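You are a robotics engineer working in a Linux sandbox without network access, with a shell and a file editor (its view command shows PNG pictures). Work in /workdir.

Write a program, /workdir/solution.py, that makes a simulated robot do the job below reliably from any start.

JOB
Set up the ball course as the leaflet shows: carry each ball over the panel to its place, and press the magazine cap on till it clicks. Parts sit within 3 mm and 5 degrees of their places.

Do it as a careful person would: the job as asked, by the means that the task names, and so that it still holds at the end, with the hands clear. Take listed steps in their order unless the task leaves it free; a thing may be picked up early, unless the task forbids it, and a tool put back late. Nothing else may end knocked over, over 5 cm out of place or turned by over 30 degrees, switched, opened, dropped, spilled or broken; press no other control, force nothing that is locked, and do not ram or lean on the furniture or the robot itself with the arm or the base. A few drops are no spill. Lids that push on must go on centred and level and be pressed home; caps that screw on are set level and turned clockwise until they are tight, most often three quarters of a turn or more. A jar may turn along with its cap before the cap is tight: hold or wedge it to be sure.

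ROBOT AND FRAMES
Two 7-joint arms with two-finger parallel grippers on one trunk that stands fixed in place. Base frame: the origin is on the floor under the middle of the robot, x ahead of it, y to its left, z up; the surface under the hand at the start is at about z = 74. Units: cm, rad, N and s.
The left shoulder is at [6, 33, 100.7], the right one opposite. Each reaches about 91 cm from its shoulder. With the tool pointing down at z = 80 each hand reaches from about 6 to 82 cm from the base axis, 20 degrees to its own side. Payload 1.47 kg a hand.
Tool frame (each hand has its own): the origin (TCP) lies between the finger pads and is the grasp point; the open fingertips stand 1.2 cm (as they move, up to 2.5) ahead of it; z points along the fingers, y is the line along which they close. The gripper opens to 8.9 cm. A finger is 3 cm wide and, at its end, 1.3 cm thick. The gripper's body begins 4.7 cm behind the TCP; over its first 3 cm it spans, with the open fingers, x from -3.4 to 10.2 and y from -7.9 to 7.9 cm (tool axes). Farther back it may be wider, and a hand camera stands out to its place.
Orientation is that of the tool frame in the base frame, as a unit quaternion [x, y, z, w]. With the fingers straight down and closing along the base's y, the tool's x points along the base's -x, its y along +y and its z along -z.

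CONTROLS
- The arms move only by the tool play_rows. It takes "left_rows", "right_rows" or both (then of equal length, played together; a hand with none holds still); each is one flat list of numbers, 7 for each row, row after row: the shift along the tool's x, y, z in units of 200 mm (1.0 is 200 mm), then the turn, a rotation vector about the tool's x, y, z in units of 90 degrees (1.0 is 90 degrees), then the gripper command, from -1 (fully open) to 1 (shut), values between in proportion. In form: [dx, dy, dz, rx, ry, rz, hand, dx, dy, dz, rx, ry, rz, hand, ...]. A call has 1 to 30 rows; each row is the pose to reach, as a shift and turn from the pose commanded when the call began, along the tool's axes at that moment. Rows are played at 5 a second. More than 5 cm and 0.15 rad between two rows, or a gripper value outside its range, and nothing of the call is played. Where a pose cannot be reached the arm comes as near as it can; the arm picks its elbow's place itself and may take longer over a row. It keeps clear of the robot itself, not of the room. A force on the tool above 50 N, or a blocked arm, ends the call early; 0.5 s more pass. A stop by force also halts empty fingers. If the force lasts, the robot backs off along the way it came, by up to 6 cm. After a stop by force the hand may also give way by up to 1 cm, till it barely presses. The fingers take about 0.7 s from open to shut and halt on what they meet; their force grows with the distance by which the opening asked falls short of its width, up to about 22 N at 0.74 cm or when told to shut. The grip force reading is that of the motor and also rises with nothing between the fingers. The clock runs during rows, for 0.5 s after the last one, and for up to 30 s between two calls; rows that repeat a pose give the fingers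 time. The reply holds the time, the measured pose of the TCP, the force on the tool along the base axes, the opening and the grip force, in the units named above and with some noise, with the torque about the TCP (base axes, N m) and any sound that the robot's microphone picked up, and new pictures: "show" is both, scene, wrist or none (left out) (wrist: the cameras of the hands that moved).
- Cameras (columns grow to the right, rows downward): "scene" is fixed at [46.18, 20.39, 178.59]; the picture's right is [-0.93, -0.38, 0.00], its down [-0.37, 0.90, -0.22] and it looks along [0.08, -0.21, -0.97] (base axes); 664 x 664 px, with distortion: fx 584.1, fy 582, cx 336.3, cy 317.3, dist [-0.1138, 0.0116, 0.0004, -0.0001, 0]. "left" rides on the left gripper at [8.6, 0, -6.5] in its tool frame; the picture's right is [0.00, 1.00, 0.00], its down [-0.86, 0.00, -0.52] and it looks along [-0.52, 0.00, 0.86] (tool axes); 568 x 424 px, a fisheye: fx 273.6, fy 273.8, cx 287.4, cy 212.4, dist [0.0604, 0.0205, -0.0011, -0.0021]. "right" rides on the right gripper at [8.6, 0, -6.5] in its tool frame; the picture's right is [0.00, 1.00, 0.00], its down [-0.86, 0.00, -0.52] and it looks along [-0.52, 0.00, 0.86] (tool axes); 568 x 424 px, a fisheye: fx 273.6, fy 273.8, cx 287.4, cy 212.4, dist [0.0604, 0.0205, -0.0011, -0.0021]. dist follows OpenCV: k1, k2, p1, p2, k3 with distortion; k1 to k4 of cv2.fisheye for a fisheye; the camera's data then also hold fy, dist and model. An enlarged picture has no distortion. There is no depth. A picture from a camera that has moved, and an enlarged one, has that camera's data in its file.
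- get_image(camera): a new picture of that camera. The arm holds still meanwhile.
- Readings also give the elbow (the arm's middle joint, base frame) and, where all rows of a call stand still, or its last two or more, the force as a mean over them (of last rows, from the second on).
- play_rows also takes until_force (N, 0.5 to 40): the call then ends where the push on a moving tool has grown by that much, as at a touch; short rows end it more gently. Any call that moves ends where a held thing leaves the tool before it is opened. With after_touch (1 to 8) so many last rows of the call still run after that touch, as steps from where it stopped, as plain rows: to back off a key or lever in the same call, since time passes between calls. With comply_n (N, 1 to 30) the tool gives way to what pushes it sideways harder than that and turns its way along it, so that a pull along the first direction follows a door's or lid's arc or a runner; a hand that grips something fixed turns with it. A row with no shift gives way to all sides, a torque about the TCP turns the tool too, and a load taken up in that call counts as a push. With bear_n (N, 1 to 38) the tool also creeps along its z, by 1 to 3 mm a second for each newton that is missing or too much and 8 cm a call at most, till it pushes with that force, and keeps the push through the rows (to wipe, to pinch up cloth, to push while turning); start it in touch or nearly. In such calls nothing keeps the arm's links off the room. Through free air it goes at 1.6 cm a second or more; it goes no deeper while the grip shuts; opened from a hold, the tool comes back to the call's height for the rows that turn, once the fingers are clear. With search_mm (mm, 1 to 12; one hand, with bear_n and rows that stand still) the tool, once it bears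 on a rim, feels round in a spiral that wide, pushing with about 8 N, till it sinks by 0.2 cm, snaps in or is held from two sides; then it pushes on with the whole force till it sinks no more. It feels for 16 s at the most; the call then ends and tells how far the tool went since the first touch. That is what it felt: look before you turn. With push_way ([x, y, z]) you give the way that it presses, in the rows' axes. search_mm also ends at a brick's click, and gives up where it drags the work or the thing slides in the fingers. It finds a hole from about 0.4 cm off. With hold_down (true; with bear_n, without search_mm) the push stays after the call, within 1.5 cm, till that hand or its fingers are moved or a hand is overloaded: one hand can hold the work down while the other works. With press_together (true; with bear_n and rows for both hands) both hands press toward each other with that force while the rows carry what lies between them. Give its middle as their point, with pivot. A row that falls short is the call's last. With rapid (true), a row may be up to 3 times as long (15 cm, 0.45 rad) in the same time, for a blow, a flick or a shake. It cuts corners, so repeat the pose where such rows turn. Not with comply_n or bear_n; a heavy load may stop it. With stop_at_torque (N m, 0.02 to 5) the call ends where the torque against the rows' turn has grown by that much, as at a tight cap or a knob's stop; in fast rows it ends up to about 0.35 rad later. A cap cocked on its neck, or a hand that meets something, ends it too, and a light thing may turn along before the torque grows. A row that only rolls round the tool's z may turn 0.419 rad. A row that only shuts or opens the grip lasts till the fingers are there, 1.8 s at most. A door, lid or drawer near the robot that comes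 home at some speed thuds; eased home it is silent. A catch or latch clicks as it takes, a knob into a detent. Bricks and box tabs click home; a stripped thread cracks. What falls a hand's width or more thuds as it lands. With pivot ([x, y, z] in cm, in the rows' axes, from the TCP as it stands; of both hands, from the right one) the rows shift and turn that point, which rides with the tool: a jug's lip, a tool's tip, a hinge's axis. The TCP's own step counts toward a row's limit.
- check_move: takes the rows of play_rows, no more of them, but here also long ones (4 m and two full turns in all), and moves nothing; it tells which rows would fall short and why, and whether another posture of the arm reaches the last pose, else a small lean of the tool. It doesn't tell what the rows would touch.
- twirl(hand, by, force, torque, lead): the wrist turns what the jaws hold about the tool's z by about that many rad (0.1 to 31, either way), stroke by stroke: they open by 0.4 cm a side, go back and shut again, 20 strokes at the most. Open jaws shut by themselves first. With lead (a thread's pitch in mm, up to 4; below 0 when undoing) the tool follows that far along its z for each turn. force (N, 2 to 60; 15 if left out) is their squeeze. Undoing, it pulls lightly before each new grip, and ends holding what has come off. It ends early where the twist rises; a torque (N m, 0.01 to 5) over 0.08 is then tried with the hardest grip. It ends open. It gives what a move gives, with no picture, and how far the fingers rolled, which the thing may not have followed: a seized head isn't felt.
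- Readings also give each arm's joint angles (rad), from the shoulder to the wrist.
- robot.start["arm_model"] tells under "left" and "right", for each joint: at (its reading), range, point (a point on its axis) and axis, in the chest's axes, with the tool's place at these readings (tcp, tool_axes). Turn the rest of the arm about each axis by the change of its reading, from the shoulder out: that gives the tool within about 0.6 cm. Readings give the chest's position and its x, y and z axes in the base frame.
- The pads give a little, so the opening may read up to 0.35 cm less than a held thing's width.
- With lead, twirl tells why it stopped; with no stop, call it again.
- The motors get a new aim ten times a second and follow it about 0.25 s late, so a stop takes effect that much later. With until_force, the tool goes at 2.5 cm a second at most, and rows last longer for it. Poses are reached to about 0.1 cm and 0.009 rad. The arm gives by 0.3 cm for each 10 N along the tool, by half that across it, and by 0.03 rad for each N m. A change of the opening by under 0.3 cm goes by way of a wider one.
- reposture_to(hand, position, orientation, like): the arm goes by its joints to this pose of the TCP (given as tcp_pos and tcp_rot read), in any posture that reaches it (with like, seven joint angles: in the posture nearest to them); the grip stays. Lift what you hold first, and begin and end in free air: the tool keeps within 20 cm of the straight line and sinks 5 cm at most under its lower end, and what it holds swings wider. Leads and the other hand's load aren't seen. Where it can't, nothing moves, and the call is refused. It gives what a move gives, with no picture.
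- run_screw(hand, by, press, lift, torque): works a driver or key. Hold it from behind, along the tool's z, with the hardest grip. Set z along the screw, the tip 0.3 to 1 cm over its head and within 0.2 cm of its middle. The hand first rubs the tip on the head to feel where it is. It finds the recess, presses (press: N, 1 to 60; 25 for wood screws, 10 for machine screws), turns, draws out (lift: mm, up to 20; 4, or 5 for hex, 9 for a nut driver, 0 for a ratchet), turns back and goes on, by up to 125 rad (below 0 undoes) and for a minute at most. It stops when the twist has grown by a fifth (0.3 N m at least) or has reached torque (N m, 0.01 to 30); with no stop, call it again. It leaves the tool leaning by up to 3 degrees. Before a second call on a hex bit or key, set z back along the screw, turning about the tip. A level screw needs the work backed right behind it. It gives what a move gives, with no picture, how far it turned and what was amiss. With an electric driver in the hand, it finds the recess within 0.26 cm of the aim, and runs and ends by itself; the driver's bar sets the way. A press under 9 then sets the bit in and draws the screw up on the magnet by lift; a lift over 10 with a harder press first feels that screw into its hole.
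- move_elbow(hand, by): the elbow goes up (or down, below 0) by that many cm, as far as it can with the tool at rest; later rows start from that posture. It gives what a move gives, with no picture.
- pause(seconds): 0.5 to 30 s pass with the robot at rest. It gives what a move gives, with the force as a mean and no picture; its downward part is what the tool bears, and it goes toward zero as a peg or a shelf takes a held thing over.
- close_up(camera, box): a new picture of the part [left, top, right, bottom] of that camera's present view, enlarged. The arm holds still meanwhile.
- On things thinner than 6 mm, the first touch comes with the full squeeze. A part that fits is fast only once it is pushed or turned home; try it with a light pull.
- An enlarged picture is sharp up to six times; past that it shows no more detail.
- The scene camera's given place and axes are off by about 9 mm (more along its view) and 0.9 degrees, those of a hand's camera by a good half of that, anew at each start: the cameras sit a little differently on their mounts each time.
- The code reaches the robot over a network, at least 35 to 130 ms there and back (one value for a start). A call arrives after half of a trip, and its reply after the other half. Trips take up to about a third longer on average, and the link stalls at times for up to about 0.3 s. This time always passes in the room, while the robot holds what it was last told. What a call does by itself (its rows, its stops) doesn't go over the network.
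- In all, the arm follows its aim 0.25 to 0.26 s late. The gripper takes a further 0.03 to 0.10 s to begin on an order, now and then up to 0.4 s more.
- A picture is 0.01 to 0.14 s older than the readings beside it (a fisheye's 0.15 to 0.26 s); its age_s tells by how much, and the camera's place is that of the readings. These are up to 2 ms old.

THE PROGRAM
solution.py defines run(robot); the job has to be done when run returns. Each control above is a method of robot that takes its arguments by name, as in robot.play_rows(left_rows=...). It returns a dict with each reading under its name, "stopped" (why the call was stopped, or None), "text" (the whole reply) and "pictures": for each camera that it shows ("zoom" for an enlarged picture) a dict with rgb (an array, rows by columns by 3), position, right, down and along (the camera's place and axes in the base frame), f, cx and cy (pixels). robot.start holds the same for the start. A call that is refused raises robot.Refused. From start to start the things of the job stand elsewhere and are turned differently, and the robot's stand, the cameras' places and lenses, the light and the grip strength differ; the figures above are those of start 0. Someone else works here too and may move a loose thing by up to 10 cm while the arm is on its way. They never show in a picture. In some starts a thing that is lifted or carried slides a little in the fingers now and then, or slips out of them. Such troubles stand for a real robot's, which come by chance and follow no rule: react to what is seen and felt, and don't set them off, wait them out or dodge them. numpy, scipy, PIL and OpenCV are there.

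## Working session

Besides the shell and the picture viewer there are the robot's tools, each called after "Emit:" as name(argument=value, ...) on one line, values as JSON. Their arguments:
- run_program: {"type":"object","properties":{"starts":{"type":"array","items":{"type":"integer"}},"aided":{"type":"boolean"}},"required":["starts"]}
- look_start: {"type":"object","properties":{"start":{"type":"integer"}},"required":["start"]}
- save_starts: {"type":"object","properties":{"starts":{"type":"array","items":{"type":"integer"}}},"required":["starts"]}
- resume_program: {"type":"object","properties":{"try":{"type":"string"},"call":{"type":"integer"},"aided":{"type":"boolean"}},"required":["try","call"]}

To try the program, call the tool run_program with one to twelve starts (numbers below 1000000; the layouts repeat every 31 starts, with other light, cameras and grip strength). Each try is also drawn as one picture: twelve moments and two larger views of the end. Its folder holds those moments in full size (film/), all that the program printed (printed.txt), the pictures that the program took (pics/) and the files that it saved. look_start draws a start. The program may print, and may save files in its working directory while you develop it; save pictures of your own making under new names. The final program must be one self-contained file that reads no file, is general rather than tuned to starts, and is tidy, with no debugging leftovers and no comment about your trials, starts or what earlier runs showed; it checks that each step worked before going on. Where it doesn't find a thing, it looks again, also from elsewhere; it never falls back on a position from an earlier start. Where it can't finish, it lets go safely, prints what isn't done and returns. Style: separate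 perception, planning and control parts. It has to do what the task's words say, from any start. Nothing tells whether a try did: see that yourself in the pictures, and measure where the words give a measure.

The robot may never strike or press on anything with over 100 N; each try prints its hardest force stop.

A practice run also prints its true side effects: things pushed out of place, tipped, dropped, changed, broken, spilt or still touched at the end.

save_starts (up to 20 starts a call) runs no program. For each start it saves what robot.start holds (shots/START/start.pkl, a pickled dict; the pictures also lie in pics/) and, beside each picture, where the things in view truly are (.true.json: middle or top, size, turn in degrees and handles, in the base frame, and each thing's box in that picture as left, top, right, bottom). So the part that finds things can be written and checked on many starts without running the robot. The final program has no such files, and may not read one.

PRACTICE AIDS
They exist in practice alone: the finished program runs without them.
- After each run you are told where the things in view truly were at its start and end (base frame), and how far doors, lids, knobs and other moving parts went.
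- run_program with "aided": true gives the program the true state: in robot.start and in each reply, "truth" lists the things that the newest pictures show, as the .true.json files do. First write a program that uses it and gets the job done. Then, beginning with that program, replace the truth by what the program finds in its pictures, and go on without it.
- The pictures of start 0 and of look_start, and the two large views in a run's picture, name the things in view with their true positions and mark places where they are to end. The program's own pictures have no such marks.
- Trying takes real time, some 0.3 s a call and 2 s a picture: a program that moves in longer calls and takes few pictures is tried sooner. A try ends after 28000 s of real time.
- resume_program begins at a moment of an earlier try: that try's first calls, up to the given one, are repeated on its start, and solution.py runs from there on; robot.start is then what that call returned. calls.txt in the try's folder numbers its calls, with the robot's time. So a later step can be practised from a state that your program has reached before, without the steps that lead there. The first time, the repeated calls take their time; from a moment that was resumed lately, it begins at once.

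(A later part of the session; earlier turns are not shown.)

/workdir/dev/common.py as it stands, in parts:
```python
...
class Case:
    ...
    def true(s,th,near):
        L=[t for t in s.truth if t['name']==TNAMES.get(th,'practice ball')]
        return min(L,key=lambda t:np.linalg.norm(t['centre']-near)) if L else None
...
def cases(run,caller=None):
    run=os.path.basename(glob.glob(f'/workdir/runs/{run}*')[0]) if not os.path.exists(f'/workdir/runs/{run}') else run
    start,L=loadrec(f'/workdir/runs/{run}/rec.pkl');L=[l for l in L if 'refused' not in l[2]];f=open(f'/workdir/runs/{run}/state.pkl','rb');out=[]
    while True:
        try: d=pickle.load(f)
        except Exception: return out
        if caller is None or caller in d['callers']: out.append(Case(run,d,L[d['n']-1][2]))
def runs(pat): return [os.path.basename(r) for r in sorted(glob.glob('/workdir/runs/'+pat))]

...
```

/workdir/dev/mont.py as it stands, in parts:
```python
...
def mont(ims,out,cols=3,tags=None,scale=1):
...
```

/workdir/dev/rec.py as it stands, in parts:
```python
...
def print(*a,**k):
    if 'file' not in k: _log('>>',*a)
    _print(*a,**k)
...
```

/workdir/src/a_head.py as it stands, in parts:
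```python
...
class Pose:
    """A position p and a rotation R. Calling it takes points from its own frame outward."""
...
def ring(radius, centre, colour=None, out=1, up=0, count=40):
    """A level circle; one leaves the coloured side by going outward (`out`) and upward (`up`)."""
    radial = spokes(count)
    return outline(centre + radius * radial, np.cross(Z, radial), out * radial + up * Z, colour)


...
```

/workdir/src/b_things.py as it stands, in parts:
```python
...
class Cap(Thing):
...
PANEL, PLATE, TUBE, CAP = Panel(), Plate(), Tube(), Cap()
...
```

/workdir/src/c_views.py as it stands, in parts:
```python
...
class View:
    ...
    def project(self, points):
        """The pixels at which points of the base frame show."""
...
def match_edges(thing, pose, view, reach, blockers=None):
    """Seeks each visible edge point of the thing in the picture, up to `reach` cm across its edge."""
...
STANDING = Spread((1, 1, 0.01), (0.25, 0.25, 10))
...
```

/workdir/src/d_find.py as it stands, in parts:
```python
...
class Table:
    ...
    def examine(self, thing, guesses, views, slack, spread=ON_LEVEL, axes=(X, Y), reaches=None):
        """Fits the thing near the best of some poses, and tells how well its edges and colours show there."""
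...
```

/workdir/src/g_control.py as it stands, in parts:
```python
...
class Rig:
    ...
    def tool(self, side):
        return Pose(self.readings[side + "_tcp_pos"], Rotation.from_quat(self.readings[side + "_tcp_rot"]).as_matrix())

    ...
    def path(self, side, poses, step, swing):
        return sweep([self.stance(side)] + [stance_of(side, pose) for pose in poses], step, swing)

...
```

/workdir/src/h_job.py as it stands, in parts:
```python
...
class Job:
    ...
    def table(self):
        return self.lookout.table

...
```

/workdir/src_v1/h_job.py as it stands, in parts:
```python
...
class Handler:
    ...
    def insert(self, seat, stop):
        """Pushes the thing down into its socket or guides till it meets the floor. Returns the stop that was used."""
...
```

```bash
cd /workdir; ./build.sh final; tail -8 src/c_views.py; cat src/e_kin.py; ls runs | tail -20; ls runs/026_start167 | head -30; grep -n "cap" runs/026_start167/dev.log | head -80
```

```text
            matches.append(match_edges(PANEL, pose, view, 0.08))
    cameras = list({m.view.camera: None for m in matches})
    pose, stiffness = guess, ON_LEVEL._replace(shift=(5, 5, 0.001)).stiffness()
    for tolerance in (30, 8, 2):
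        pose = adjust([m._replace(tolerance=tolerance) for m in matches], pose, stiffness, cameras)
    pose = adjust([match_edges(PANEL, pose, m.view, 0.08) for m in matches], pose, stiffness, cameras)
    return pose, [m.view for m in matches if np.median(abs(edge_errors(m, pose))) < 1.0]


# ======================================================================================
# Planning
# ======================================================================================

SHOULDERS = {"left": np.array([6, 33, 100.7]), "right": np.array([6, -33, 100.7])}
SIDES = {"left": 1, "right": -1}
DOWNWARD = np.diag([1.0, -1.0, -1.0])
WRIST_BACK, WRIST_OFFSET, ARM_SPAN = 24.7, 7.6, 63.5
MOST_TWIST = 125
MOST_COST = 30.0


def other(side):
    return "left" if side == "right" else "right"


def stance(position, yaw, tilt=0.0, roll=0.0):
    """A tool pose. The camera is on the yaw side; with tilt the fingers point that way, raising the camera."""
    return Pose(position, turn(Z, yaw) @ turn(X, roll) @ turn(Y, -tilt) @ DOWNWARD)


def stance_of(side, pose, twist=0.0):
    """Position, yaw, tilt and roll of a tool pose, with the yaw nearest to the given twist of the wrist."""
    yaw, roll, pitch = Rotation.from_matrix(pose.R @ DOWNWARD).as_euler("ZXY", degrees=True)
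    about = azimuth(pose.p - SHOULDERS[side]) + twist
    return np.r_[pose.p, about + wrap(yaw - about), -pitch, roll]


def wrist_of(side, position, axis):
    """Where the forearm ends when the arm is stretched toward a tool at this position with this z axis."""
    hub = position - WRIST_BACK * axis
    inward = SHOULDERS[side] - hub
    return hub + WRIST_OFFSET * unit(inward - (inward * axis).sum(-1, keepdims=True) * axis)


def reach_left(side, position, axis):
    """How many cm the arm has to spare there."""
    distance = np.linalg.norm(wrist_of(side, position, axis) - SHOULDERS[side], axis=-1)
    return np.minimum(ARM_SPAN - distance, distance - 13)


def drawn_in(side, pose):
    """The pose, brought toward the shoulder as far as it takes to reach it."""
    inward = unit((SHOULDERS[side] - pose.p) * [1, 1, 0])
    for _ in range(40):
        if reach_left(side, pose.p, pose.axis) > 1:
            break
        pose = pose.shifted(inward)
    return pose


def leaned(side, pose):
    """The pose, leaned away from the shoulder as far as it takes to reach it."""
    lean = turn(unit(np.cross(pose.p - SHOULDERS[side], Z)), 1)
    for _ in range(30):
        if reach_left(side, pose.p, pose.axis) > 0.5:
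            break
        pose = Pose(pose.p, lean @ pose.R)
    return drawn_in(side, pose) if reach_left(side, pose.p, pose.axis) < 0 else pose


def viewpoint(target, yaw, tilt, distance):
    """The tool pose from which the hand's camera faces the target."""
    camera = stance((0, 0, 0), yaw, tilt) @ CAMERA_MOUNT
    return stance(target - distance * camera.axis - camera.p, yaw, tilt)


def parking(side):
    return stance((30, 46 * SIDES[side], 110), 0, 10)


def sweep(corners, step, swing):
    """Poses through a list of stances, at most `step` cm and `swing` degrees apart, slowing down at each."""
    stances = []
    for a, b in zip(corners, corners[1:]):
        effort = max(np.linalg.norm(b[:3] - a[:3]) / step, abs(b[3:] - a[3:]).sum() / swing)
        if effort > 0.5:
            pace = np.r_[0.5, np.ones(int(np.ceil(effort)) - 1), 0.5]
            stances += [a + share * (b - a) for share in np.cumsum(pace) / pace.sum()]
        elif effort > 0.02:
            stances.append(b)
    return [stance(s[:3], *s[3:]) for s in stances or corners[-1:]]
023_start158
023_start159
023_start160
023_start97
024_start161
024_start164
024_start166
024_start173
025_start166
025_start168
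025_start176
025_start178
026_start162
026_start163
026_start165
026_start167
026_start169
026_start170
026_start171
026_start172
calls.txt
dev.log
film
film.png
pics
printed.txt
rec.pkl
solution.py
state.pkl
27: 22  25    ex cap 9v 0.14 0.00 [-0.4 -1.7 -0. ] [ 0. -0. -0.] at [60.54 40.32 85.4 ] TERR [-211.6  189.2  114. ] t0
28: 22  25    ex cap 9v 0.69 1.00 [ 1.8 -0.8 -0. ] [-0.  0.  0.] at [81.69 21.41 74.  ] TERR [-0.1  0.1 -0. ] t0
29: 22  25    ex cap 9v 0.71 0.99 [ 0.  -0.  -0.5] [-41. 102.   1.] at [81.69 21.41 73.95] TERR [ 0.9  0.4 -0.6] t0
64: 52  91    ex cap 9v 0.69 1.00 [ 0.6  0.4 -0. ] [-0.  0. -0.] at [81.75 21.45 74.  ] TERR [ 0.5  0.5 -0. ] t0
65: 52  91    ex cap 9v 0.72 0.98 [-0.1 -0.2 -1.2] [-42.  93.   0.] at [81.74 21.43 73.88] TERR [ 1.2  0.7 -1.3] t0
152:172 302 PLAN cap left 1.8 gap 1.80 [ 82.  21.  77. -10.  24.  -0.] [ 60.  12.  92. -20.  24.  -0.]
153:178 306    ex cap 1v 0.96 0.98 [-1.  -0.7  0. ] [ 0.  0. -0.] at [81.64 21.38 74.  ] TERR [-0.6 -0.2 -0. ] t0
154:180 312    ex cap 1vz 0.72 1.00 [ 0.  -0.1  0.6] [2. 2. 0.] at [81.65 21.38 74.06] TERR [-0.5 -0.2  0.6] t0
155:184 318    ex cap 1vz 0.79 0.86 [ 0.1 -0.2 -0.1] [-5. -7. -0.] at [81.63 21.41 77.  ] TERR [-0.8  0.1  0. ] t0
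156:184 318    ex cap 1vz 0.79 0.86 [ 0.1 -0.2 -0.1] [-5. -7. -0.] at [81.63 21.41 77.  ] TERR [-0.8  0.1  0. ] t0
159:185 323    TRUE slide cap [ 18.4 -72.6 214.9] tilt 180 at [77.4, 17.3, 74.9] open 0.01
160:185 323 >> Setback: the cap slipped out of the fingers.
168:204 346    ex cap 9v 0.09 -0.01 [-0.8 -0.7 -0. ] [ 0.  0. -0.] at [60.43 11.48 89.03] TERR [-169.6  -58.2  150.3] t180
169:204 346    ex cap 9v 0.79 1.00 [-0.3  4.1 -0. ] [-0.  0.  0.] at [77.48 17.4  74.  ] TERR [ 0.8  1.  -0. ] t180
170:204 346    ex cap 9v 0.81 1.00 [-0.5 -0.6  0.5] [-53.  48.  -0.] at [77.43 17.34 74.05] TERR [0.7 0.9 0.5] t180
175:204 346 PLAN cap left 2.2 gap 1.69 [ 77.  18.  77. -70.  24.  -0.] [ 60.  12.  92. -20.  24.  -0.]
176:210 360    ex cap 1v 1.00 0.93 [-0.7 -0.7  0. ] [0. 0. 0.] at [77.41 17.33 74.  ] TERR [ 0.1  0.3 -0. ] t180
178:212 366    ex cap 1vz 0.75 0.99 [-0.4 -0.2  0.6] [ 3.  2. -0.] at [77.37 17.31 74.06] TERR [-0.3  0.   0.6] t180
179:216 372    ex cap 1vz 0.88 0.89 [0.1 0.  0.2] [ 6. 10. -0.] at [77.29 17.28 77.1 ] TERR [ 0.1 -0.3  1. ] t180
180:216 372    ex cap 1vz 0.88 0.89 [0.1 0.  0.2] [ 6. 10. -0.] at [77.29 17.28 77.1 ] TERR [ 0.1 -0.3  1. ] t180
183:221 381    ex cap 2vz 0.89 0.53 [ 0.3  0.  -1.1] [ -1. -20.   0.] at [60.64 11.64 92.75] TERR [0.3 0.4 0.5] t178
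184:221 381    ex cap 2vz 0.89 0.53 [ 0.3  0.  -1.1] [ -1. -19.   0.] at [60.63 11.63 92.75] TERR [0.3 0.4 0.5] t178
186:222 384    TRUE slide cap [-0.2  0.3  1.9] tilt 179 at [60.5, 11.5, 91.0] open 5.44
189:225 387    ex cap 2vz 0.89 0.48 [-0.7  0.2  0.7] [19. 38.  0.] at [60.52 11.47 89.9 ] TERR [ 0.5 -0.5  1. ] t180
190:225 387    ex cap 2vz 0.89 0.48 [-0.7  0.2  0.7] [20. 38.  0.] at [60.52 11.47 89.9 ] TERR [ 0.5 -0.5  1. ] t180
193:228 390    ex cap 2vz 0.86 0.51 [0.3 0.2 0.1] [ 9. -8. -0.] at [60.53 11.51 91.78] TERR [-0.4 -0.1  0.8] t179
194:228 390    ex cap 2vz 0.86 0.51 [0.3 0.2 0.1] [ 9. -8. -0.] at [60.53 11.51 91.78] TERR [-0.4 -0.1  0.8] t179
198:232 399    TRUE slide cap [ 3.6 -0.6 -8.8] tilt 180 at [60.6, 11.6, 90.7] open 5.39
199:234 399    ex cap 2vz 0.93 0.44 [-0.2 -0.1  8.8] [ 7. 30. -0.] at [60.58 11.55 89.9 ] TERR [0.  0.5 1. ] t180
200:234 399    ex cap 2vz 0.92 0.45 [-0.2 -0.1  8.8] [ 3. 32. -0.] at [60.58 11.55 89.9 ] TERR [0.  0.5 1. ] t180
203:237 402    ex cap 2vz 0.90 0.48 [-0.3 -0.   0.1] [ 3.  7. -0.] at [60.62 11.59 91.73] TERR [ 0.6 -0.2  1.2] t179
204:237 402    ex cap 2vz 0.90 0.48 [-0.3 -0.   0.1] [ 3.  7. -0.] at [60.62 11.59 91.73] TERR [ 0.6 -0.2  1.2] t179
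208:244 411    ex cap 2vz 0.81 0.48 [-0.5  0.1  0.6] [ 9. 61. -0.] at [60.49 11.51 89.92] TERR [0.4 0.1 1.2] t179
209:244 411    ex cap 2vz 0.80 0.48 [-0.5  0.2  0.6] [12. 60.  0.] at [60.49 11.52 89.93] TERR [0.4 0.1 1.2] t179
212:247 413    ex cap 2vz 0.82 0.48 [ 0.1  0.  -0.3] [-10.  -5.   0.] at [60.38 11.45 91.77] TERR [0.2 0.4 0.7] t179
213:247 413    ex cap 2vz 0.82 0.48 [ 0.1  0.  -0.3] [-10.  -5.   0.] at [60.38 11.45 91.77] TERR [0.2 0.4 0.7] t179
217:253 422    ex cap 2vz 0.82 0.48 [-0.6  0.1  1.3] [20. 59. -0.] at [60.64 11.56 89.96] TERR [-0.1 -0.6  1.5] t179
218:253 422    ex cap 2vz 0.81 0.48 [-0.6  0.1  1.3] [19. 59. -0.] at [60.64 11.55 89.96] TERR [-0.1 -0.6  1.5] t179
221:256 424    ex cap 2vz 0.80 0.46 [ 0.1  0.  -0.4] [-8. -6.  0.] at [60.62 11.57 91.74] TERR [0.7 0.5 1.4] t179
222:256 424    ex cap 2vz 0.80 0.46 [ 0.1  0.  -0.4] [-8. -6.  0.] at [60.62 11.57 91.74] TERR [0.7 0.5 1.4] t179
226:258 431    TRUE slide cap [ 0.3  0.5 -1.6] tilt 179 at [60.6, 11.7, 90.7] open 5.39
227:260 431    ex cap 2vz 0.82 0.47 [-0.6  0.1  0.5] [17. 53. -0.] at [60.59 11.71 89.93] TERR [0.4 0.  1.3] t179
228:260 431    ex cap 2vz 0.82 0.47 [-0.6  0.2  0.5] [20. 53. -0.] at [60.59 11.71 89.93] TERR [0.3 0.  1.3] t179
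231:263 433    ex cap 2vz 0.85 0.48 [ 0.1 -0.3 -0.1] [ -9. -12.   0.] at [60.52 11.67 91.76] TERR [ 0.5 -0.4  0.6] t179
232:263 433    ex cap 2vz 0.85 0.48 [ 0.1 -0.3 -0.1] [ -9. -12.   0.] at [60.52 11.67 91.76] TERR [ 0.5 -0.4  0.6] t179
236:267 439    ex cap 2vz 0.97 0.54 [-0.1 -0.4  0.7] [ 1. 21. -0.] at [60.41 11.55 89.91] TERR [0.2 0.5 1.1] t180
237:267 439    ex cap 2vz 0.97 0.54 [-0.1 -0.4  0.7] [ 1. 22.  0.] at [60.41 11.55 89.91] TERR [0.2 0.5 1.1] t180
240:270 442    ex cap 2vz 0.94 0.50 [-0.  -0.  -0.2] [-4.  4.  0.] at [60.32 11.56 91.82] TERR [ 0.4 -0.4  1.2] t179
241:270 442    ex cap 2vz 0.94 0.50 [-0.  -0.  -0.2] [-4.  4.  0.] at [60.32 11.56 91.82] TERR [ 0.4 -0.4  1.2] t179
245:274 448    ex cap 2vz 0.87 0.57 [-0.2 -0.1  0.6] [ 2. 11. -0.] at [60.55 11.46 89.9 ] TERR [ 0.5 -0.4  1. ] t179
246:274 448    ex cap 2vz 0.83 0.54 [-0.6  0.1  0.9] [11. 45.  0.] at [60.51 11.48 89.93] TERR [ 0.4 -0.2  1.3] t179
249:275 450 >> Setback: the cap did not go in.
250:276 454    TRUE slide cap [ 0.9 -0.2 -1.5] tilt 179 at [60.5, 11.4, 92.6] open 5.36
252:277 459    TRUE slide cap [-181.6   13.4  -13.4] tilt 180 at [70.0, 32.9, 74.9] open 0.0
267:296 483    ex cap 9v 0.08 -0.03 [-1.3  0.3 -0. ] [ 0. -0. -0.] at [60.39 11.57 89.03] TERR [ -96.1 -213.3  150.3] t180
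268:296 483    ex cap 9v 0.79 1.00 [ 1.4  0.6 -0. ] [-0.  0. -0.] at [70.15 33.05 74.  ] TERR [ 1.5  1.5 -0. ] t180
269:296 483    ex cap 9v 0.82 1.00 [-0.  -0.4 -0.6] [-66.  30.   1.] at [70.15 33.01 73.94] TERR [ 1.7  1.7 -0.6] t180
274:296 483 PLAN cap left 0.5 gap 1.90 [70. 33. 77. -0. -0. -0.] [ 61.  12.  92. -20.  -0.  -0.]
275:302 498    ex cap 1v 0.69 0.94 [-1.2 -1.  -0. ] [0. 0. 0.] at [70.03 32.95 74.  ] TERR [ 0.3  0.5 -0. ] t180
278:304 505    ex cap 1vz 0.90 0.92 [-0.2 -0.5  0.8] [ 2. 12.  0.] at [70.01 32.9  74.08] TERR [0.2 0.  0.8] t180
279:308 510    ex cap 1vz 0.89 0.80 [-0.2 -0.1 -0.3] [-12.  -5.   0.] at [69.99 32.84 77.09] TERR [0.  0.4 0.9] t180
280:308 510    ex cap 1vz 0.89 0.80 [-0.2 -0.1 -0.3] [-12.  -5.   0.] at [69.99 32.84 77.09] TERR [0.  0.4 0.9] t180
283:313 519    ex cap 2vz 0.97 0.27 [ 0.  -0.2  0. ] [ -8. -16.   0.] at [60.32 11.64 92.74] TERR [-0.  -0.5  0.4] t178
284:313 519    ex cap 2vz 0.97 0.27 [ 0.  -0.2  0. ] [ -8. -16.   0.] at [60.32 11.64 92.74] TERR [-0.  -0.5  0.4] t178
288:317 525    ex cap 2vz 0.94 0.30 [-0.3  0.2  0.1] [-0. 28. -0.] at [60.56 11.5  89.87] TERR [-0.3 -0.   0.7] t180
289:317 525    ex cap 2vz 0.94 0.30 [-0.3  0.2  0.1] [-0. 28. -0.] at [60.56 11.5  89.87] TERR [-0.3 -0.   0.7] t180
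292:320 527    ex cap 2vz 0.94 0.27 [ 0.1 -0.2  0.2] [-7.  1.  0.] at [60.47 11.53 91.85] TERR [-0.1  0.3  0.5] t179
293:320 527    ex cap 2vz 0.94 0.27 [ 0.1 -0.2  0.2] [-7.  1.  0.] at [60.47 11.53 91.85] TERR [-0.1  0.3  0.5] t179
297:325 534    ex cap 2vz 0.93 0.31 [-0.2  0.1  0. ] [ 2. 22. -0.] at [60.51 11.57 89.88] TERR [ 0.3 -0.3  0.8] t180
298:325 534    ex cap 2vz 0.93 0.31 [-0.2  0.1  0. ] [ 2. 22. -0.] at [60.51 11.57 89.88] TERR [ 0.3 -0.3  0.8] t180
301:328 537    ex cap 2vz 0.94 0.30 [-0.2 -0.   0.3] [-3.  4.  0.] at [60.4  11.61 91.79] TERR [0.1 0.  0.9] t180
302:328 537    ex cap 2vz 0.94 0.30 [-0.2 -0.   0.3] [-3.  4.  0.] at [60.4  11.61 91.79] TERR [0.1 0.  0.9] t180
306:332 542    ex cap 2vz 0.92 0.34 [-0.2  0.1 -0. ] [-3. 21. -0.] at [60.65 11.48 89.86] TERR [-0.4 -0.2  0.6] t180
307:332 542    ex cap 2vz 0.92 0.34 [-0.2  0.1 -0. ] [-3. 21. -0.] at [60.65 11.48 89.86] TERR [-0.4 -0.2  0.6] t180
310:335 545    ex cap 2vz 0.94 0.29 [-0.   0.2 -0.1] [-4.  1.  0.] at [60.65 11.5  91.8 ] TERR [-0.3 -0.   1. ] t179
311:335 545    ex cap 2vz 0.94 0.29 [-0.   0.2 -0.1] [-4.  1.  0.] at [60.65 11.5  91.8 ] TERR [-0.3 -0.   1. ] t179
315:340 552    ex cap 2vz 0.90 0.34 [-0.1  0.3 -0.1] [-1. 28. -0.] at [60.63 11.45 89.87] TERR [0.4 0.5 0.7] t179
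316:340 552    ex cap 2vz 0.90 0.34 [-0.1  0.3 -0.1] [-1. 28. -0.] at [60.63 11.45 89.87] TERR [0.4 0.5 0.7] t179
319:343 554    ex cap 2vz 0.94 0.36 [0.  0.  0.1] [-10.   2.   0.] at [60.6  11.55 91.82] TERR [0.2 0.4 0.2] t179
320:343 554    ex cap 2vz 0.94 0.36 [0.  0.  0.1] [-10.   2.   0.] at [60.6  11.55 91.82] TERR [0.2 0.4 0.2] t179
```

```bash
cd /workdir/dev; cat > /tmp/a.py <<'E'
from common import *
cs=cases('026_start167')
ims=[]
for c in cs:
    if c.n in (178,180,184,210,212,216,221,302,304,308):
        v=c.view
        if v.plain:
            u=v.project(c.table.poses[CAP](Z))
            x,y=int(u[0]),int(u[1]);im=v.rgb[max(y-50,0):y+50,max(x-50,0):x+50]
        else: im=v.rgb
        ims.append(cv2.resize(im,(400,400),interpolation=cv2.INTER_CUBIC))
mont(ims,'/workdir/v/a.png',4,None,1)
E
python3 -c "import sys;sys.path.insert(0,'.');exec(open('/tmp/a.py').read())"; head -12 common.py
```

```text
import pickle,time,json,sys,glob,os
for f in sorted(glob.glob('/workdir/src/[a-f]_*.py')): exec(compile(open(f).read(),f,'exec'))
sys.path.insert(0,'/workdir/dev');from mont import mont
np.set_printoptions(suppress=True,precision=2,linewidth=200)
def loadlog(run):
    cams={n:Camera(n) for n in('scene','left','right')};V=[]
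    for e in pickle.load(open(f'/workdir/runs/{run}/log.pkl','rb')):
        if 'pic' not in e: continue
        v=View(e['pic'],cams[e['cam']],None if e['tool'] is None else Pose(*e['tool']),e['opening']);v.tag=e['tag'];v.entry=e;V.append(v)
    return cams,V
def truth(start):
    T={}
```

View /workdir/v/a.png

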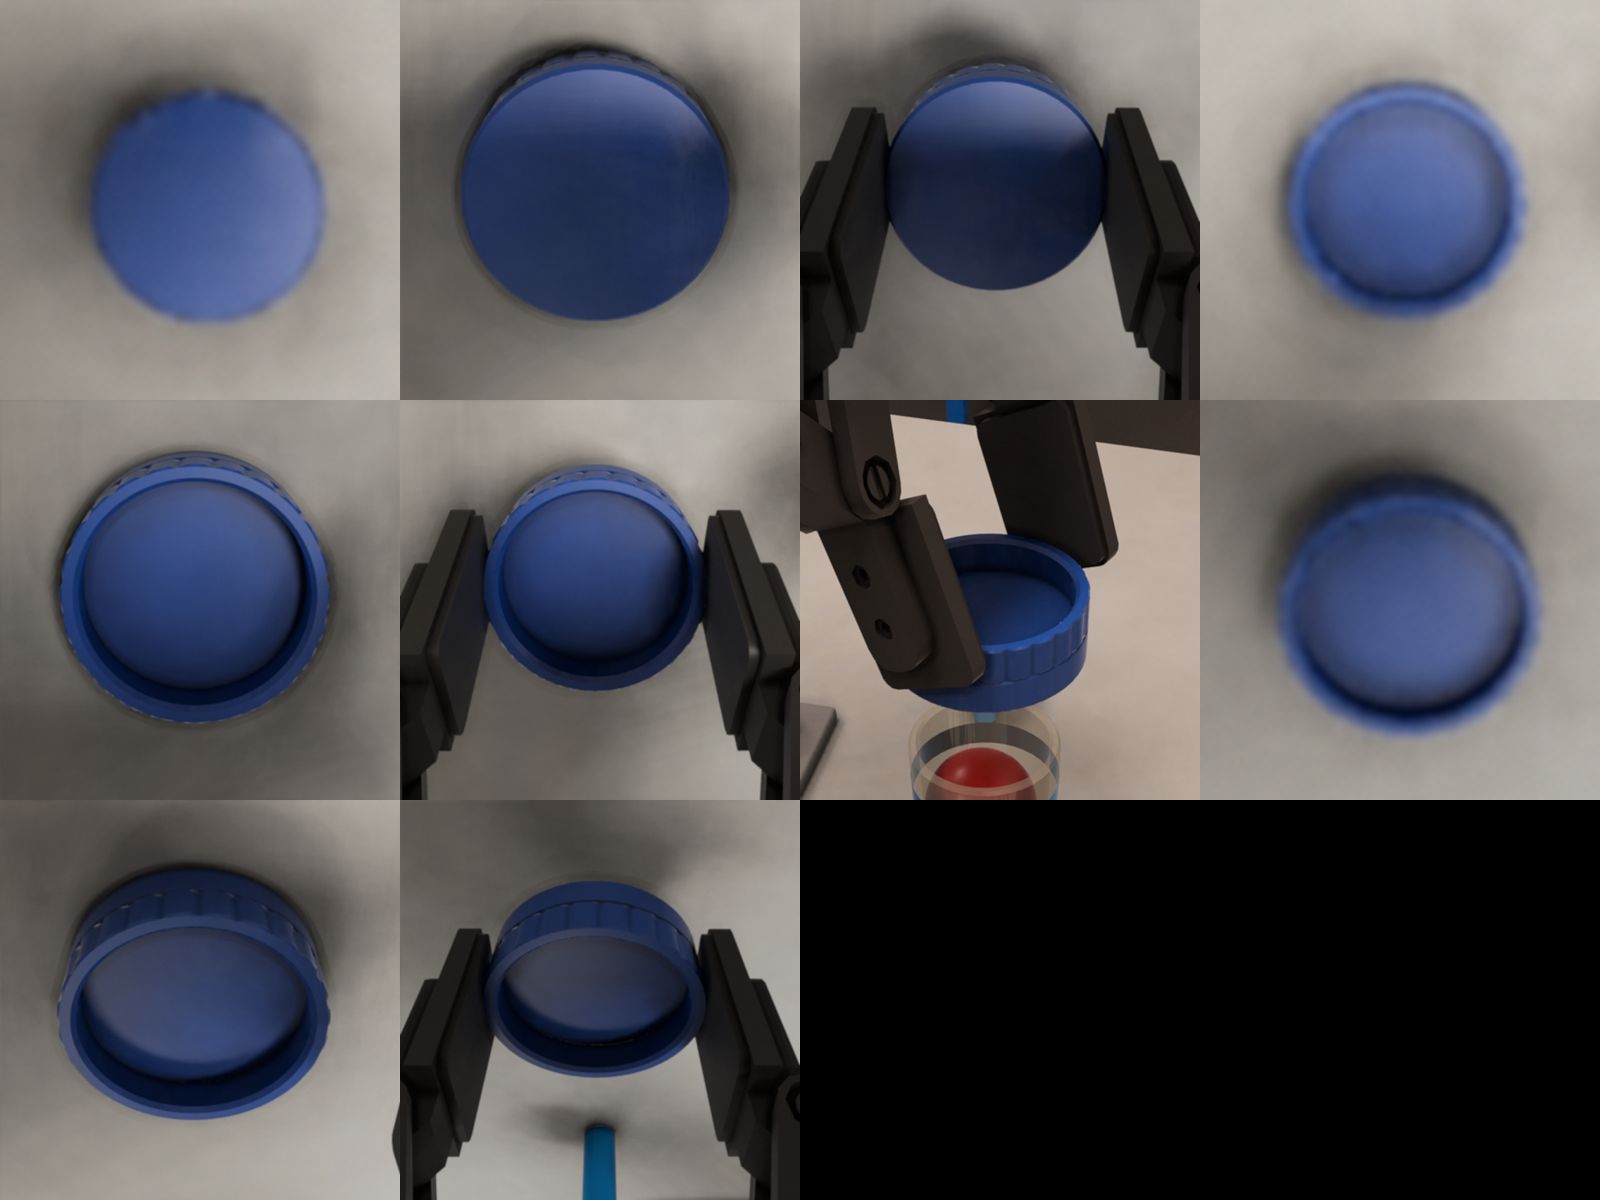

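```bash
cd /workdir/dev; cat > /tmp/a.py <<'E'
from common import *
class Rim(Thing):
    def __init__(s,r,col): s.r=r;s.col=col
    def outline(s,eye): return ring(s.r,Cap.HEIGHT*Z,s.col)
out=[]
for r in runs('02[0-6]_*')+runs('01[89]_*'):
    try: cs=cases(r)
    except Exception as e: continue
    for c in cs:
        if 'pinpoint' not in c.callers or CAP not in c.table.poses: continue
        p=c.table.poses[CAP];tool=Pose(*c.d['tool'])
        if np.linalg.norm((p.p-tool.p)[:2])>3.5: continue
        v=c.view
        s=c.table.examine(CAP,[p],[v],0.66,STANDING);t=c.true(CAP,p.p)
        sc=[]
        for rr,col,reach in ((2.37,'black',0.08),(2.37,None,0.08),(2.42,'black',0.08),(2.32,'black',0.08)):
            m=match_edges(Rim(rr,col),s.pose,v,reach);sc.append(len(m.point)/max(m.sought,1))
        out.append((r,c.n,v.plain,t and t['tilt'],round(s.edges,2),np.array(sc)))
    del cs
for o in sorted(out,key=lambda o:-o[5][0])[:14]: print(*o)
print(len(out))
E
time python3 -c "import sys;sys.path.insert(0,'.');exec(open('/tmp/a.py').read())"; cd ../runs; grep -l "slipped out" 01[2-9]*/dev.log 02[0-6]*/dev.log | wc -l;  for f in 01[2-9]*/dev.log 02[0-6]*/dev.log; do awk -v f=$f '/>> DROP/{d=1} /slipped out/{ if(!d) print f, $0; d=0}' $f; done
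```

```text
026_start167 212 False 180 0.75 [0.7  0.93 0.93 0.68]
026_start167 304 False 180 0.9 [0.68 0.88 1.   0.62]
020_start124 188 False 0 0.78 [0. 0. 0. 0.]
020_start124 220 False 0 0.64 [0. 0. 0. 0.]
020_start125 174 False 0 0.75 [0. 0. 0. 0.]
020_start125 207 False 0 0.78 [0. 0. 0. 0.]
020_start126 172 False 0 0.81 [0. 0. 0. 0.]
020_start126 204 False 0 0.9 [0. 0. 0. 0.]
020_start129 165 False 0 0.78 [0. 0. 0. 0.]
020_start129 197 False 0 0.79 [0. 0. 0. 0.]
020_start129 229 False 0 0.81 [0. 0. 0. 0.]
020_start130 154 False 0 0.76 [0. 0. 0. 0.]
020_start130 186 False 0 0.85 [0. 0. 0. 0.]
022_start139 158 False 0 0.81 [0. 0. 0. 0.]
60
29
013_start95/dev.log  30  55 >> Setback: the hurdle plate slipped out of the fingers.
016_start108/dev.log 162 286 >> Setback: the short stand slipped out of the fingers.
016_start120/dev.log  56 108 >> Setback: the tube slipped out of the fingers.
016_start120/dev.log  84 166 >> Setback: the tube slipped out of the fingers.
016_start121/dev.log  64 129 >> Setback: the tube slipped out of the fingers.
019_start108/dev.log 316 549 >> Setback: the short stand slipped out of the fingers.
019_start115/dev.log  67 144 >> Setback: the hurdle plate slipped out of the fingers.
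020_start127/dev.log 177 396 >> Setback: the short stand slipped out of the fingers.
020_start129/dev.log 202 417 >> Setback: the cap slipped out of the fingers.
023_start160/dev.log 224 356 >> Setback: the tall stand slipped out of the fingers.
026_start167/dev.log  33  67 >> Setback: the hurdle plate slipped out of the fingers.
026_start167/dev.log 185 323 >> Setback: the cap slipped out of the fingers.
026_start167/dev.log 582 970 >> Setback: the tall stand slipped out of the fingers.
026_start172/dev.log 325 550 >> Setback: the tall stand slipped out of the fingers.
real	0m29.199s
user	0m18.833s
sys	0m4.652s
```

```bash
cd /workdir/runs; for x in "163 241" "169 342" "172 255"; do set -- $x; echo == $x; awk -v n=$2 '$1>=n-32 && $1<=n+22' 026_start$1/dev.log | grep -v "9v" | cut -c1-170 | awk '!s[$0]++' | tail -24; grep -A1 LANDED 026_start$1/dev.log | grep LANDED; done
```

```text
== 163 241
213 331 >> LANDED short stand ([42.7, -3.9, 75.5], 77) found (array([42.7, -3.8, 75.5]), 77)
213 331 CLEAR short stand [57.16 24.95 74.76]
213 331 PLAN short stand left 6.4 gap 1.55 [ 41.  -4.  79. -63.  10. -13.] [ 62.  25.  80.  90.  -0. -13.]
219 358    ex short stand 1v 0.62 1.68 [ 0.4 -0.5 -0. ] [-0.  0. -1.] at [45.71 -2.38 74.77] TERR [0.5 0.4 0.4] t77
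219 358    ex tall stand 1v 0.81 1.17 [ 0.9 -0.7 -0. ] [0. 0. 0.] at [33.92  3.98 74.  ] TERR [ 1.2 -0.2  0. ] t0
221 363    ex short stand 1vz 0.80 1.70 [-0.1 -0.1 -0.2] [-3.  3. -5.] at [45.71 -2.39 74.75] TERR [0.4 0.5 0.4] t77
225 369    ex short stand 1vz 0.81 1.25 [-0.8  0.7 -1.7] [-3. 12. 11.] at [45.66 -2.35 77.53] TERR [ 0.1 -0.1 -1.3] t77
225 369    ex short stand 1vz 0.78 1.25 [-0.8  0.7 -1.7] [-216.  -91.   70.] at [45.66 -2.35 77.53] TERR [ 0.  -0.1 -1.3] t77
225 369   grip [-0.07 -6.2   3.67] [-0.4  0.   0.9] [-0. -0.  0.] open 1.30
229 384   watch right [40. 13. 91. 30. 71.  0.]
231 384    ex short stand 2vz 0.88 1.29 [ 0.3 -0.3  0.5] [-1.  9.  2.] at [57.06 24.76 79.48] TERR [-0.2 -0.5 -0.7] t77
231 384    ex short stand 2vz 0.89 1.33 [ 0.3 -0.2  0.5] [-171.   10.  -37.] at [57.06 24.76 79.48] TERR [-0.2 -0.5 -0.7] t77
231 384   grip [-0.09 -6.2   3.69] [-0.1 -0.   0.2] [-0. -0.  0.] open 1.30
234 390   over [-0.2  0.   3.3] F [-0.3  0.3  0. ]
235 392    call play_rows None stopped in row 7 (left hand): the force on the tool changed by as much as was asked; the c
237 392    ex short stand 2vz 0.89 1.28 [ 0.2 -0.3  0.8] [-1. 10.  5.] at [57.21 24.94 74.71] TERR [ 0.3 -0.3 -0.4] t77
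237 392    ex short stand 2vz 0.90 1.32 [ 0.2 -0.3  0.7] [-171.    8.  -35.] at [57.21 24.94 74.71] TERR [ 0.3 -0.4 -0.3] t77
237 392   grip [-0.08 -6.2   3.68] [ 0.   0.  -0.1] [ 0.  0. -0.] open 1.30
241 397    ex short stand 2vz 0.08 0.06 [ 1.6 -1.6 -4.5] [  3. -14. -14.] at [57.35 24.82 74.19] TERR [ 6.4 21.7 -4.7] t77
241 397 >> CRASH
241 397 >> Setback: short stand.
260 424 PLAN short stand left 2.1 gap 2.00 [ 63.  22.  77. -21.  -7.   0.] [ 50. -16.  84. -10.  70.  -0.]
213 331 >> LANDED short stand ([42.7, -3.9, 75.5], 77) found (array([42.7, -3.8, 75.5]), 77)
322 537 >> LANDED tall stand ([18.6, 1.5, 10.0], 180) found None
== 169 342
311 474 >> LANDED tall stand ([55.2, -14.8, 75.5], 82) found (array([ 55.2, -14.8,  75.5]), 82)
311 474 CLEAR tall stand [48.06 35.   74.77]
311 474 PLAN tall stand left 6.4 gap 0.87 [ 60. -15.  80. -98.  10.   8.] [ 58.  35.  80. -90.  -0.   8.]
317 495    ex tall stand 1v 0.64 1.45 [-0.7  0.3 -0. ] [ 0.  0. -3.] at [ 49.85 -14.03  74.78] TERR [-0.5  0.6  0.1] t82
317 495    ex orange ball 1v 1.00 0.91 [-0.9  1.2 -0. ] [-0. -0. -0.] at [44.47 -2.98 75.9 ] TERR [-1.3  1.2 -0. ] t0
317 495    ex green ball 1v 0.69 0.98 [-2.2  0.8 -0. ] [-0. -0. -0.] at [ 40.63 -20.16  75.9 ] TERR [-2.7  0.4  0. ] t0
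319 501    ex tall stand 1vz 0.77 1.35 [ 0.1  0.1 -0.2] [-0.  2.  3.] at [ 49.86 -14.02  74.76] TERR [-0.4  0.7 -0.2] t82
324 508    ex tall stand 1vz 0.86 0.97 [-0.2  0.8 -0.6] [ -1. -10.   0.] at [ 49.86 -14.    77.82] TERR [-0.4  0.1 -0.1] t82
324 508    ex tall stand 1vz 0.86 0.97 [-0.2  0.8 -0.6] [ 50. -17.   7.] at [ 49.86 -14.    77.82] TERR [-0.4  0.1 -0.1] t82
324 508   grip [-0.08 10.2   3.39] [-0.7 -0.  -0.6] [ 0.  0. -0.] open 1.29
327 518   CANNOT right [37. 19. 92. 45. 71.  0.]
329 521   watch right [48. 14. 91. 75. 61.  0.]
331 521    ex tall stand 2vz 0.76 1.05 [-0.1  0.2 -0.4] [ 0.  1. -2.] at [47.98 35.27 79.79] TERR [-0.6  0.5 -0.1] t83
331 521    ex tall stand 2vz 0.70 0.99 [ 0.9  4.7 -5.6] [-326.  -17.  -65.] at [48.09 35.72 79.27] TERR [ 0.3  4.1 -4.2] t83
331 521   grip [-0.09 10.2   3.44] [-0.1  0.   0.5] [-0.  0.  0.] open 1.29
335 528   over [-0.1 -0.1  4.1] F [ 0.2  0.3 -0.5]
336 530    call play_rows None stopped in row 7 (left hand): the force on the tool changed by as much as was asked; the c
338 530    ex tall stand 2vz 0.74 0.72 [-0.1  0.   0.7] [  3. -12. -22.] at [48.08 35.   74.82] TERR [-0.8 -1.2  1.3] t82
338 530    ex tall stand 2vz 0.74 0.67 [-0.1  0.1  0.7] [-170.  -10.  -46.] at [48.08 35.   74.82] TERR [-0.8 -1.1  1.3] t82
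338 530   grip [ 0.13 10.2   3.25] [ 2.2  0.  -1.9] [ 0. -0. -0.] open 1.29
342 534    ex tall stand 2vz 0.18 0.81 [ 1.9  4.9 -3.5] [  1. -24.  -6.] at [48.26 35.27 74.59] TERR [ 1.9 -9.6 -0.3] t82
342 534 >> CRASH
342 534 >> Setback: tall stand.
361 558 PLAN tall stand left 2.1 gap 1.94 [ 58.  37.  77.   7. -12.   0.] [ 64.  -5.  88. -30.  70.  -0.]
245 367 >> LANDED short stand ([52.2, 25.9, 75.5], 77) found (array([52.3, 25.9, 75.5]), 77)
311 474 >> LANDED tall stand ([55.2, -14.8, 75.5], 82) found (array([ 55.2, -14.8,  75.5]), 82)
== 172 255
228 357 CLEAR short stand [47.13 45.02 74.76]
228 357 PLAN short stand left 6.2 gap 1.55 [ 63.  17.  79.  47.  10. -13.] [ 52.  45.  80.  90.  -0. -13.]
234 389    ex short stand 1v 0.53 1.66 [ 0.   0.9 -0. ] [ 0.  0. -4.] at [59.12 21.37 74.75] TERR [-0.6  1.1  0.2] t77
236 394    ex short stand 1vz 0.77 1.72 [-0.1 -0.8 -0.3] [4. 4. 1.] at [59.11 21.29 74.72] TERR [-0.7  0.3 -0.3] t77
240 400    ex short stand 1vz 0.85 1.18 [ 0.  -0.3 -1.1] [-5. -7. -3.] at [58.98 21.23 77.6 ] TERR [-1.1 -0.3 -1.2] t77
240 400    ex short stand 1vz 0.83 1.18 [-0.  -0.4 -1.1] [-42.  29. -14.] at [58.98 21.23 77.6 ] TERR [-1.1 -0.3 -1.2] t77
240 400   grip [-0.06 -6.2   3.49] [-0.5 -0.   0.5] [-0. -0.  0.] open 1.27
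241 405    TRUE slide short stand [-0.2 -0.1  3.8] tilt 77 at [50.5, 45.0, 80.1] open 1.27
243 408   watch right [ 56.  24.  91. 105.  61.   0.]
245 408    ex short stand 2vz 0.86 1.24 [ 0.8  0.8 -2.7] [-1. -4.  5.] at [47.26 44.94 79.37] TERR [-0.3 -0.4  0.5] t77
245 408    ex short stand 2vz 0.84 1.23 [ 0.8  0.6 -2.6] [-104.   -5.  -14.] at [47.27 44.93 79.37] TERR [-0.2 -0.3  0.6] t77
245 408   grip [ 0.05 -6.2   3.74] [1.1 0.  2.5] [ 0.  0. -0.] open 1.27
248 414   over [-0.6 -0.8  3.9] F [-1.2 -0.3 -1.2]
249 416    call play_rows None stopped in row 7 (left hand): the force on the tool changed by as much as was asked; the c
251 416    ex short stand 2vz 0.86 1.26 [ 0.2 -0.4 -0.6] [-0. -5.  1.] at [47.23 44.94 74.75] TERR [-0.6  0.5 -0.5] t77
251 416    ex short stand 2vz 0.84 1.15 [ 0.2 -0.6 -0.5] [-324.   -6.  -71.] at [47.24 44.93 74.76] TERR [-0.5  0.5 -0.5] t77
251 416   grip [ 0.01 -6.2   3.77] [-0.4  0.   0.3] [-0. -0. -0.] open 1.27
255 421    ex short stand 2vz 0.21 1.07 [-0.6 -5.5 -2.1] [-5.  1. 23.] at [47.17 44.4  74.58] TERR [-0.2  6.8 -1.5] t77
255 421 >> CRASH
255 421 >> Setback: short stand.
274 445 >> SKIP short stand
274 445 PLAN tall stand left 0.0 gap 0.65 [38. 34. 85.  0. -0. -0.] [ 50.   4.  89. -30.   0.  -0.]
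200 303 >> LANDED short stand ([61.5, 19.0, 75.5], 77) found (array([61.5, 19. , 75.5]), 77)
306 499 >> LANDED tall stand ([31.8, 22.7, 75.5], 82) found (array([31.9, 22.8, 75.5]), 82)
```

```bash
cd /workdir/runs; awk '$1>=306 && $1<=350' 026_start172/dev.log | grep -v "9v" | cut -c1-190 | awk '!s[$0]++' | head -30; echo; awk '$1>=200 && $1<=212' 026_start172/dev.log | grep -v "9v" | cut -c1-190 | awk '!s[$0]++' | head -30; echo; awk '$1>=530 && $1<=590' 026_start167/dev.log | grep -v "9v" | cut -c1-190 | awk '!s[$0]++' | head -40; cat ../dev/track.py
```

```text
306 499 >> LANDED tall stand ([31.8, 22.7, 75.5], 82) found (array([31.9, 22.8, 75.5]), 82)
306 499 CLEAR tall stand [37.53 49.03 73.99]
306 499 PLAN tall stand left 7.3 gap 0.18 [ 32.  18.  77. -93.  -2.   0.] [37. 48. 84. 70. 80.  0.]
309 526   CANNOT left [ 32.  18.  77. -93.  -2.   0.]
309 526 >> BEYOND place
311 531 >> UNWIND left [-0.14  0.    0.14  1.71 -0.    0.09  0.  ]
314 534   CANNOT left [ 32.  18.  77. -93.  -2.   0.]
314 534 >> BEYOND place
314 534 PLAN tall stand left 7.3 gap 0.18 [ 32.  18.  77. -93.  -2.   0.] [ 37.  49.  84. -20.  80.   0.]
320 537    ex tall stand 1v 0.78 1.20 [ 0.2 -0.6 -0. ] [0. 0. 1.] at [32.17 28.04 74.78] TERR [0.9 0.  0.1] t82
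322 543    ex tall stand 1vz 0.82 0.97 [-0.1  0.3 -0.5] [-5.  0.  1.] at [32.16 28.07 74.74] TERR [ 0.8  0.3 -0.1] t82
325 550    call play_rows None stopped in row 4 (left hand): the force on the tool passed its limit at 50 N (the readings
325 550    TRUE slide tall stand [-4.7 -1.3 34. ] tilt 82 at [32.3, 23.1, 75.5] open 0.01
325 550 >> Setback: the tall stand slipped out of the fingers.
344 572 CLEAR tall stand [37.53 49.03 73.99]
344 572 PLAN tall stand left 7.1 gap 0.31 [ 33.  18.  77. -90.  -2.   0.] [ 37.  49.  84. -20.  80.   0.]
350 597    ex tall stand 1v 0.69 1.18 [ 0.  -0.8 -0. ] [0. 0. 6.] at [32.99 28.4  74.78] TERR [ 0.2 -0.5  0.1] t82

200 303 >> LANDED short stand ([61.5, 19.0, 75.5], 77) found (array([61.5, 19. , 75.5]), 77)
200 303 CLEAR short stand [51.53 45.02 73.99]
200 303 PLAN short stand left 9.2 gap 0.16 [ 63.  17.  77. -43.  13.  10.] [50. 45. 80.  0. 90.  0.]
206 325    ex short stand 1v 0.71 1.19 [-0.1 -0.3 -0. ] [-0.  0. 18.] at [59.2  21.36 74.77] TERR [0.7 0.5 0.4] t77
208 330    ex short stand 1vz 0.75 1.36 [-1.3 -0.6 -0.2] [-2.  2. 12.] at [59.07 21.3  74.75] TERR [-0.3  0.1  0.2] t77
209 334    call play_rows None stopped in row 16 (left hand): the force on the tool changed by as much as was asked; the 
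209 334 >> Setback: the fingers met something on their way to the short stand.

542 883 >> LANDED tall stand ([74.6, 7.5, 75.5], 82) found (array([74.6,  7.6, 75.5]), 82)
542 883 CLEAR tall stand [54.79 34.66 74.77]
542 883 PLAN tall stand right 8.7 gap 0.93 [78.  4. 79. 74. 40. -8.] [58. 25. 79. 30. 40. -8.]
548 913    ex tall stand 1v 0.56 1.00 [-1.3 -0.9 -0. ] [-0.  0. 10.] at [69.32  9.   74.78] TERR [-1.3  0.4  0.1] t82
550 918    ex tall stand 1vz 0.82 1.10 [ 1.3  0.1 -0.6] [ 1.  1. -7.] at [69.45  9.01 74.73] TERR [-0.1  0.2 -0.5] t82
554 925    ex tall stand 1vz 0.75 1.02 [-0.2 -0.8 -0.4] [ 4. 12. -3.] at [69.4   8.88 77.59] TERR [-0.5 -0.2 -1.6] t82
554 925    ex tall stand 1vz 0.74 1.01 [-0.2 -0.8 -0.4] [320. -78.  41.] at [69.4   8.88 77.58] TERR [-0.5 -0.2 -1.7] t82
554 925   grip [ -0.19 -10.2    3.51] [-1.9 -0.   0.6] [ 0. -0.  0.] open 1.29
557 934    TRUE slide tall stand [-0.5  1.  -1.3] tilt 82 at [57.4, 29.9, 80.6] open 1.29
557 934   watch left [ 46.  50.  92. -60.  71.   0.]
559 934    ex tall stand 2vz 0.87 1.28 [-0.1  0.   1. ] [-4. -2. -2.] at [54.69 34.6  79.72] TERR [-0.4  0.7 -1.2] t82
559 934    ex tall stand 2vz 0.87 1.32 [-0.1 -0.   0.9] [ 213. -376.   59.] at [54.69 34.59 79.72] TERR [-0.4  0.7 -1.3] t82
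559 934   grip [ -0.11 -10.2    3.39] [ 0.7  0.  -1.2] [-0. -0. -0.] open 1.29
563 941   over [ 1.1 -0.4  3.8] F [ 0.   0.  -0.7]
564 943    call play_rows None stopped in row 9 (right hand): the force on the tool changed by as much as was asked; the 
566 943    ex tall stand 2vz 0.87 1.32 [ 0.3 -0.  -0.3] [ 0. -1. -4.] at [55.   34.7  74.68] TERR [ 0.1  0.3 -1. ] t82
566 943    ex tall stand 2vz 0.87 1.38 [ 0.3 -0.  -0.3] [ 213. -377.   55.] at [55.   34.7  74.68] TERR [ 0.1  0.3 -1. ] t82
566 943   grip [ -0.14 -10.2    3.4 ] [-0.3  0.   0.1] [-0.  0.  0.] open 1.29
570 948    ex tall stand 2vz 0.87 1.19 [-0.8 -0.6 -0. ] [ 4.  2. -4.] at [54.88 34.63 74.68] TERR [-0.  -0.4 -1.3] t82
570 948 PLAN tall stand left 2.4 gap 1.51 [ 60.  26.  77. -61. -13.   1.] [ 64. -10.  88. -30.  70.  -0.]
577 958    ex tall stand 1v 0.66 1.37 [-1.   0.2 -0. ] [ 0.  0. 12.] at [54.77 34.65 74.68] TERR [-0.5  0.1 -1.3] t82
579 963    ex tall stand 1vz 0.83 0.90 [0.8 0.2 0.3] [ -7.  -6. -10.] at [54.85 34.67 74.71] TERR [-0.2  0.1 -0.4] t82
582 970    TRUE slide tall stand [ 6.8 -0.4 33.9] tilt 82 at [57.7, 29.9, 75.5] open 0.0
582 970 >> Setback: the tall stand slipped out of the fingers.
"""track.py run from to side thing: hand poses, forces and the true place of a thing"""
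from common import *
run,a,b,s,th=sys.argv[1],int(sys.argv[2]),int(sys.argv[3]),sys.argv[4],sys.argv[5]
start,L=loadrec(run);L=[l for l in L if 'refused' not in l[2]];old=None
for n in range(a,b+1):
    name,k,r=L[n-1]
    T=[(t['centre'],t['tilt']) for t in r.get('truth',[]) if th in t['name']]
    if s+'_tcp_pos' not in r or name!='play_rows' or s+'_rows' not in k:
        if T!=old: print(n,name,T)
        old=T;continue
    P=Pose(r[s+'_tcp_pos'],Rotation.from_quat(r[s+'_tcp_rot']).as_matrix())
    print(n,len(k[s+'_rows'])//7,stance_of(s,P).round(1),'o',r[s+'_opening'],'F',r[s+'_ft_force'],'elb',np.round(r[s+'_elbow']),r.get('heard') or '',T if T!=old else '');old=T
```

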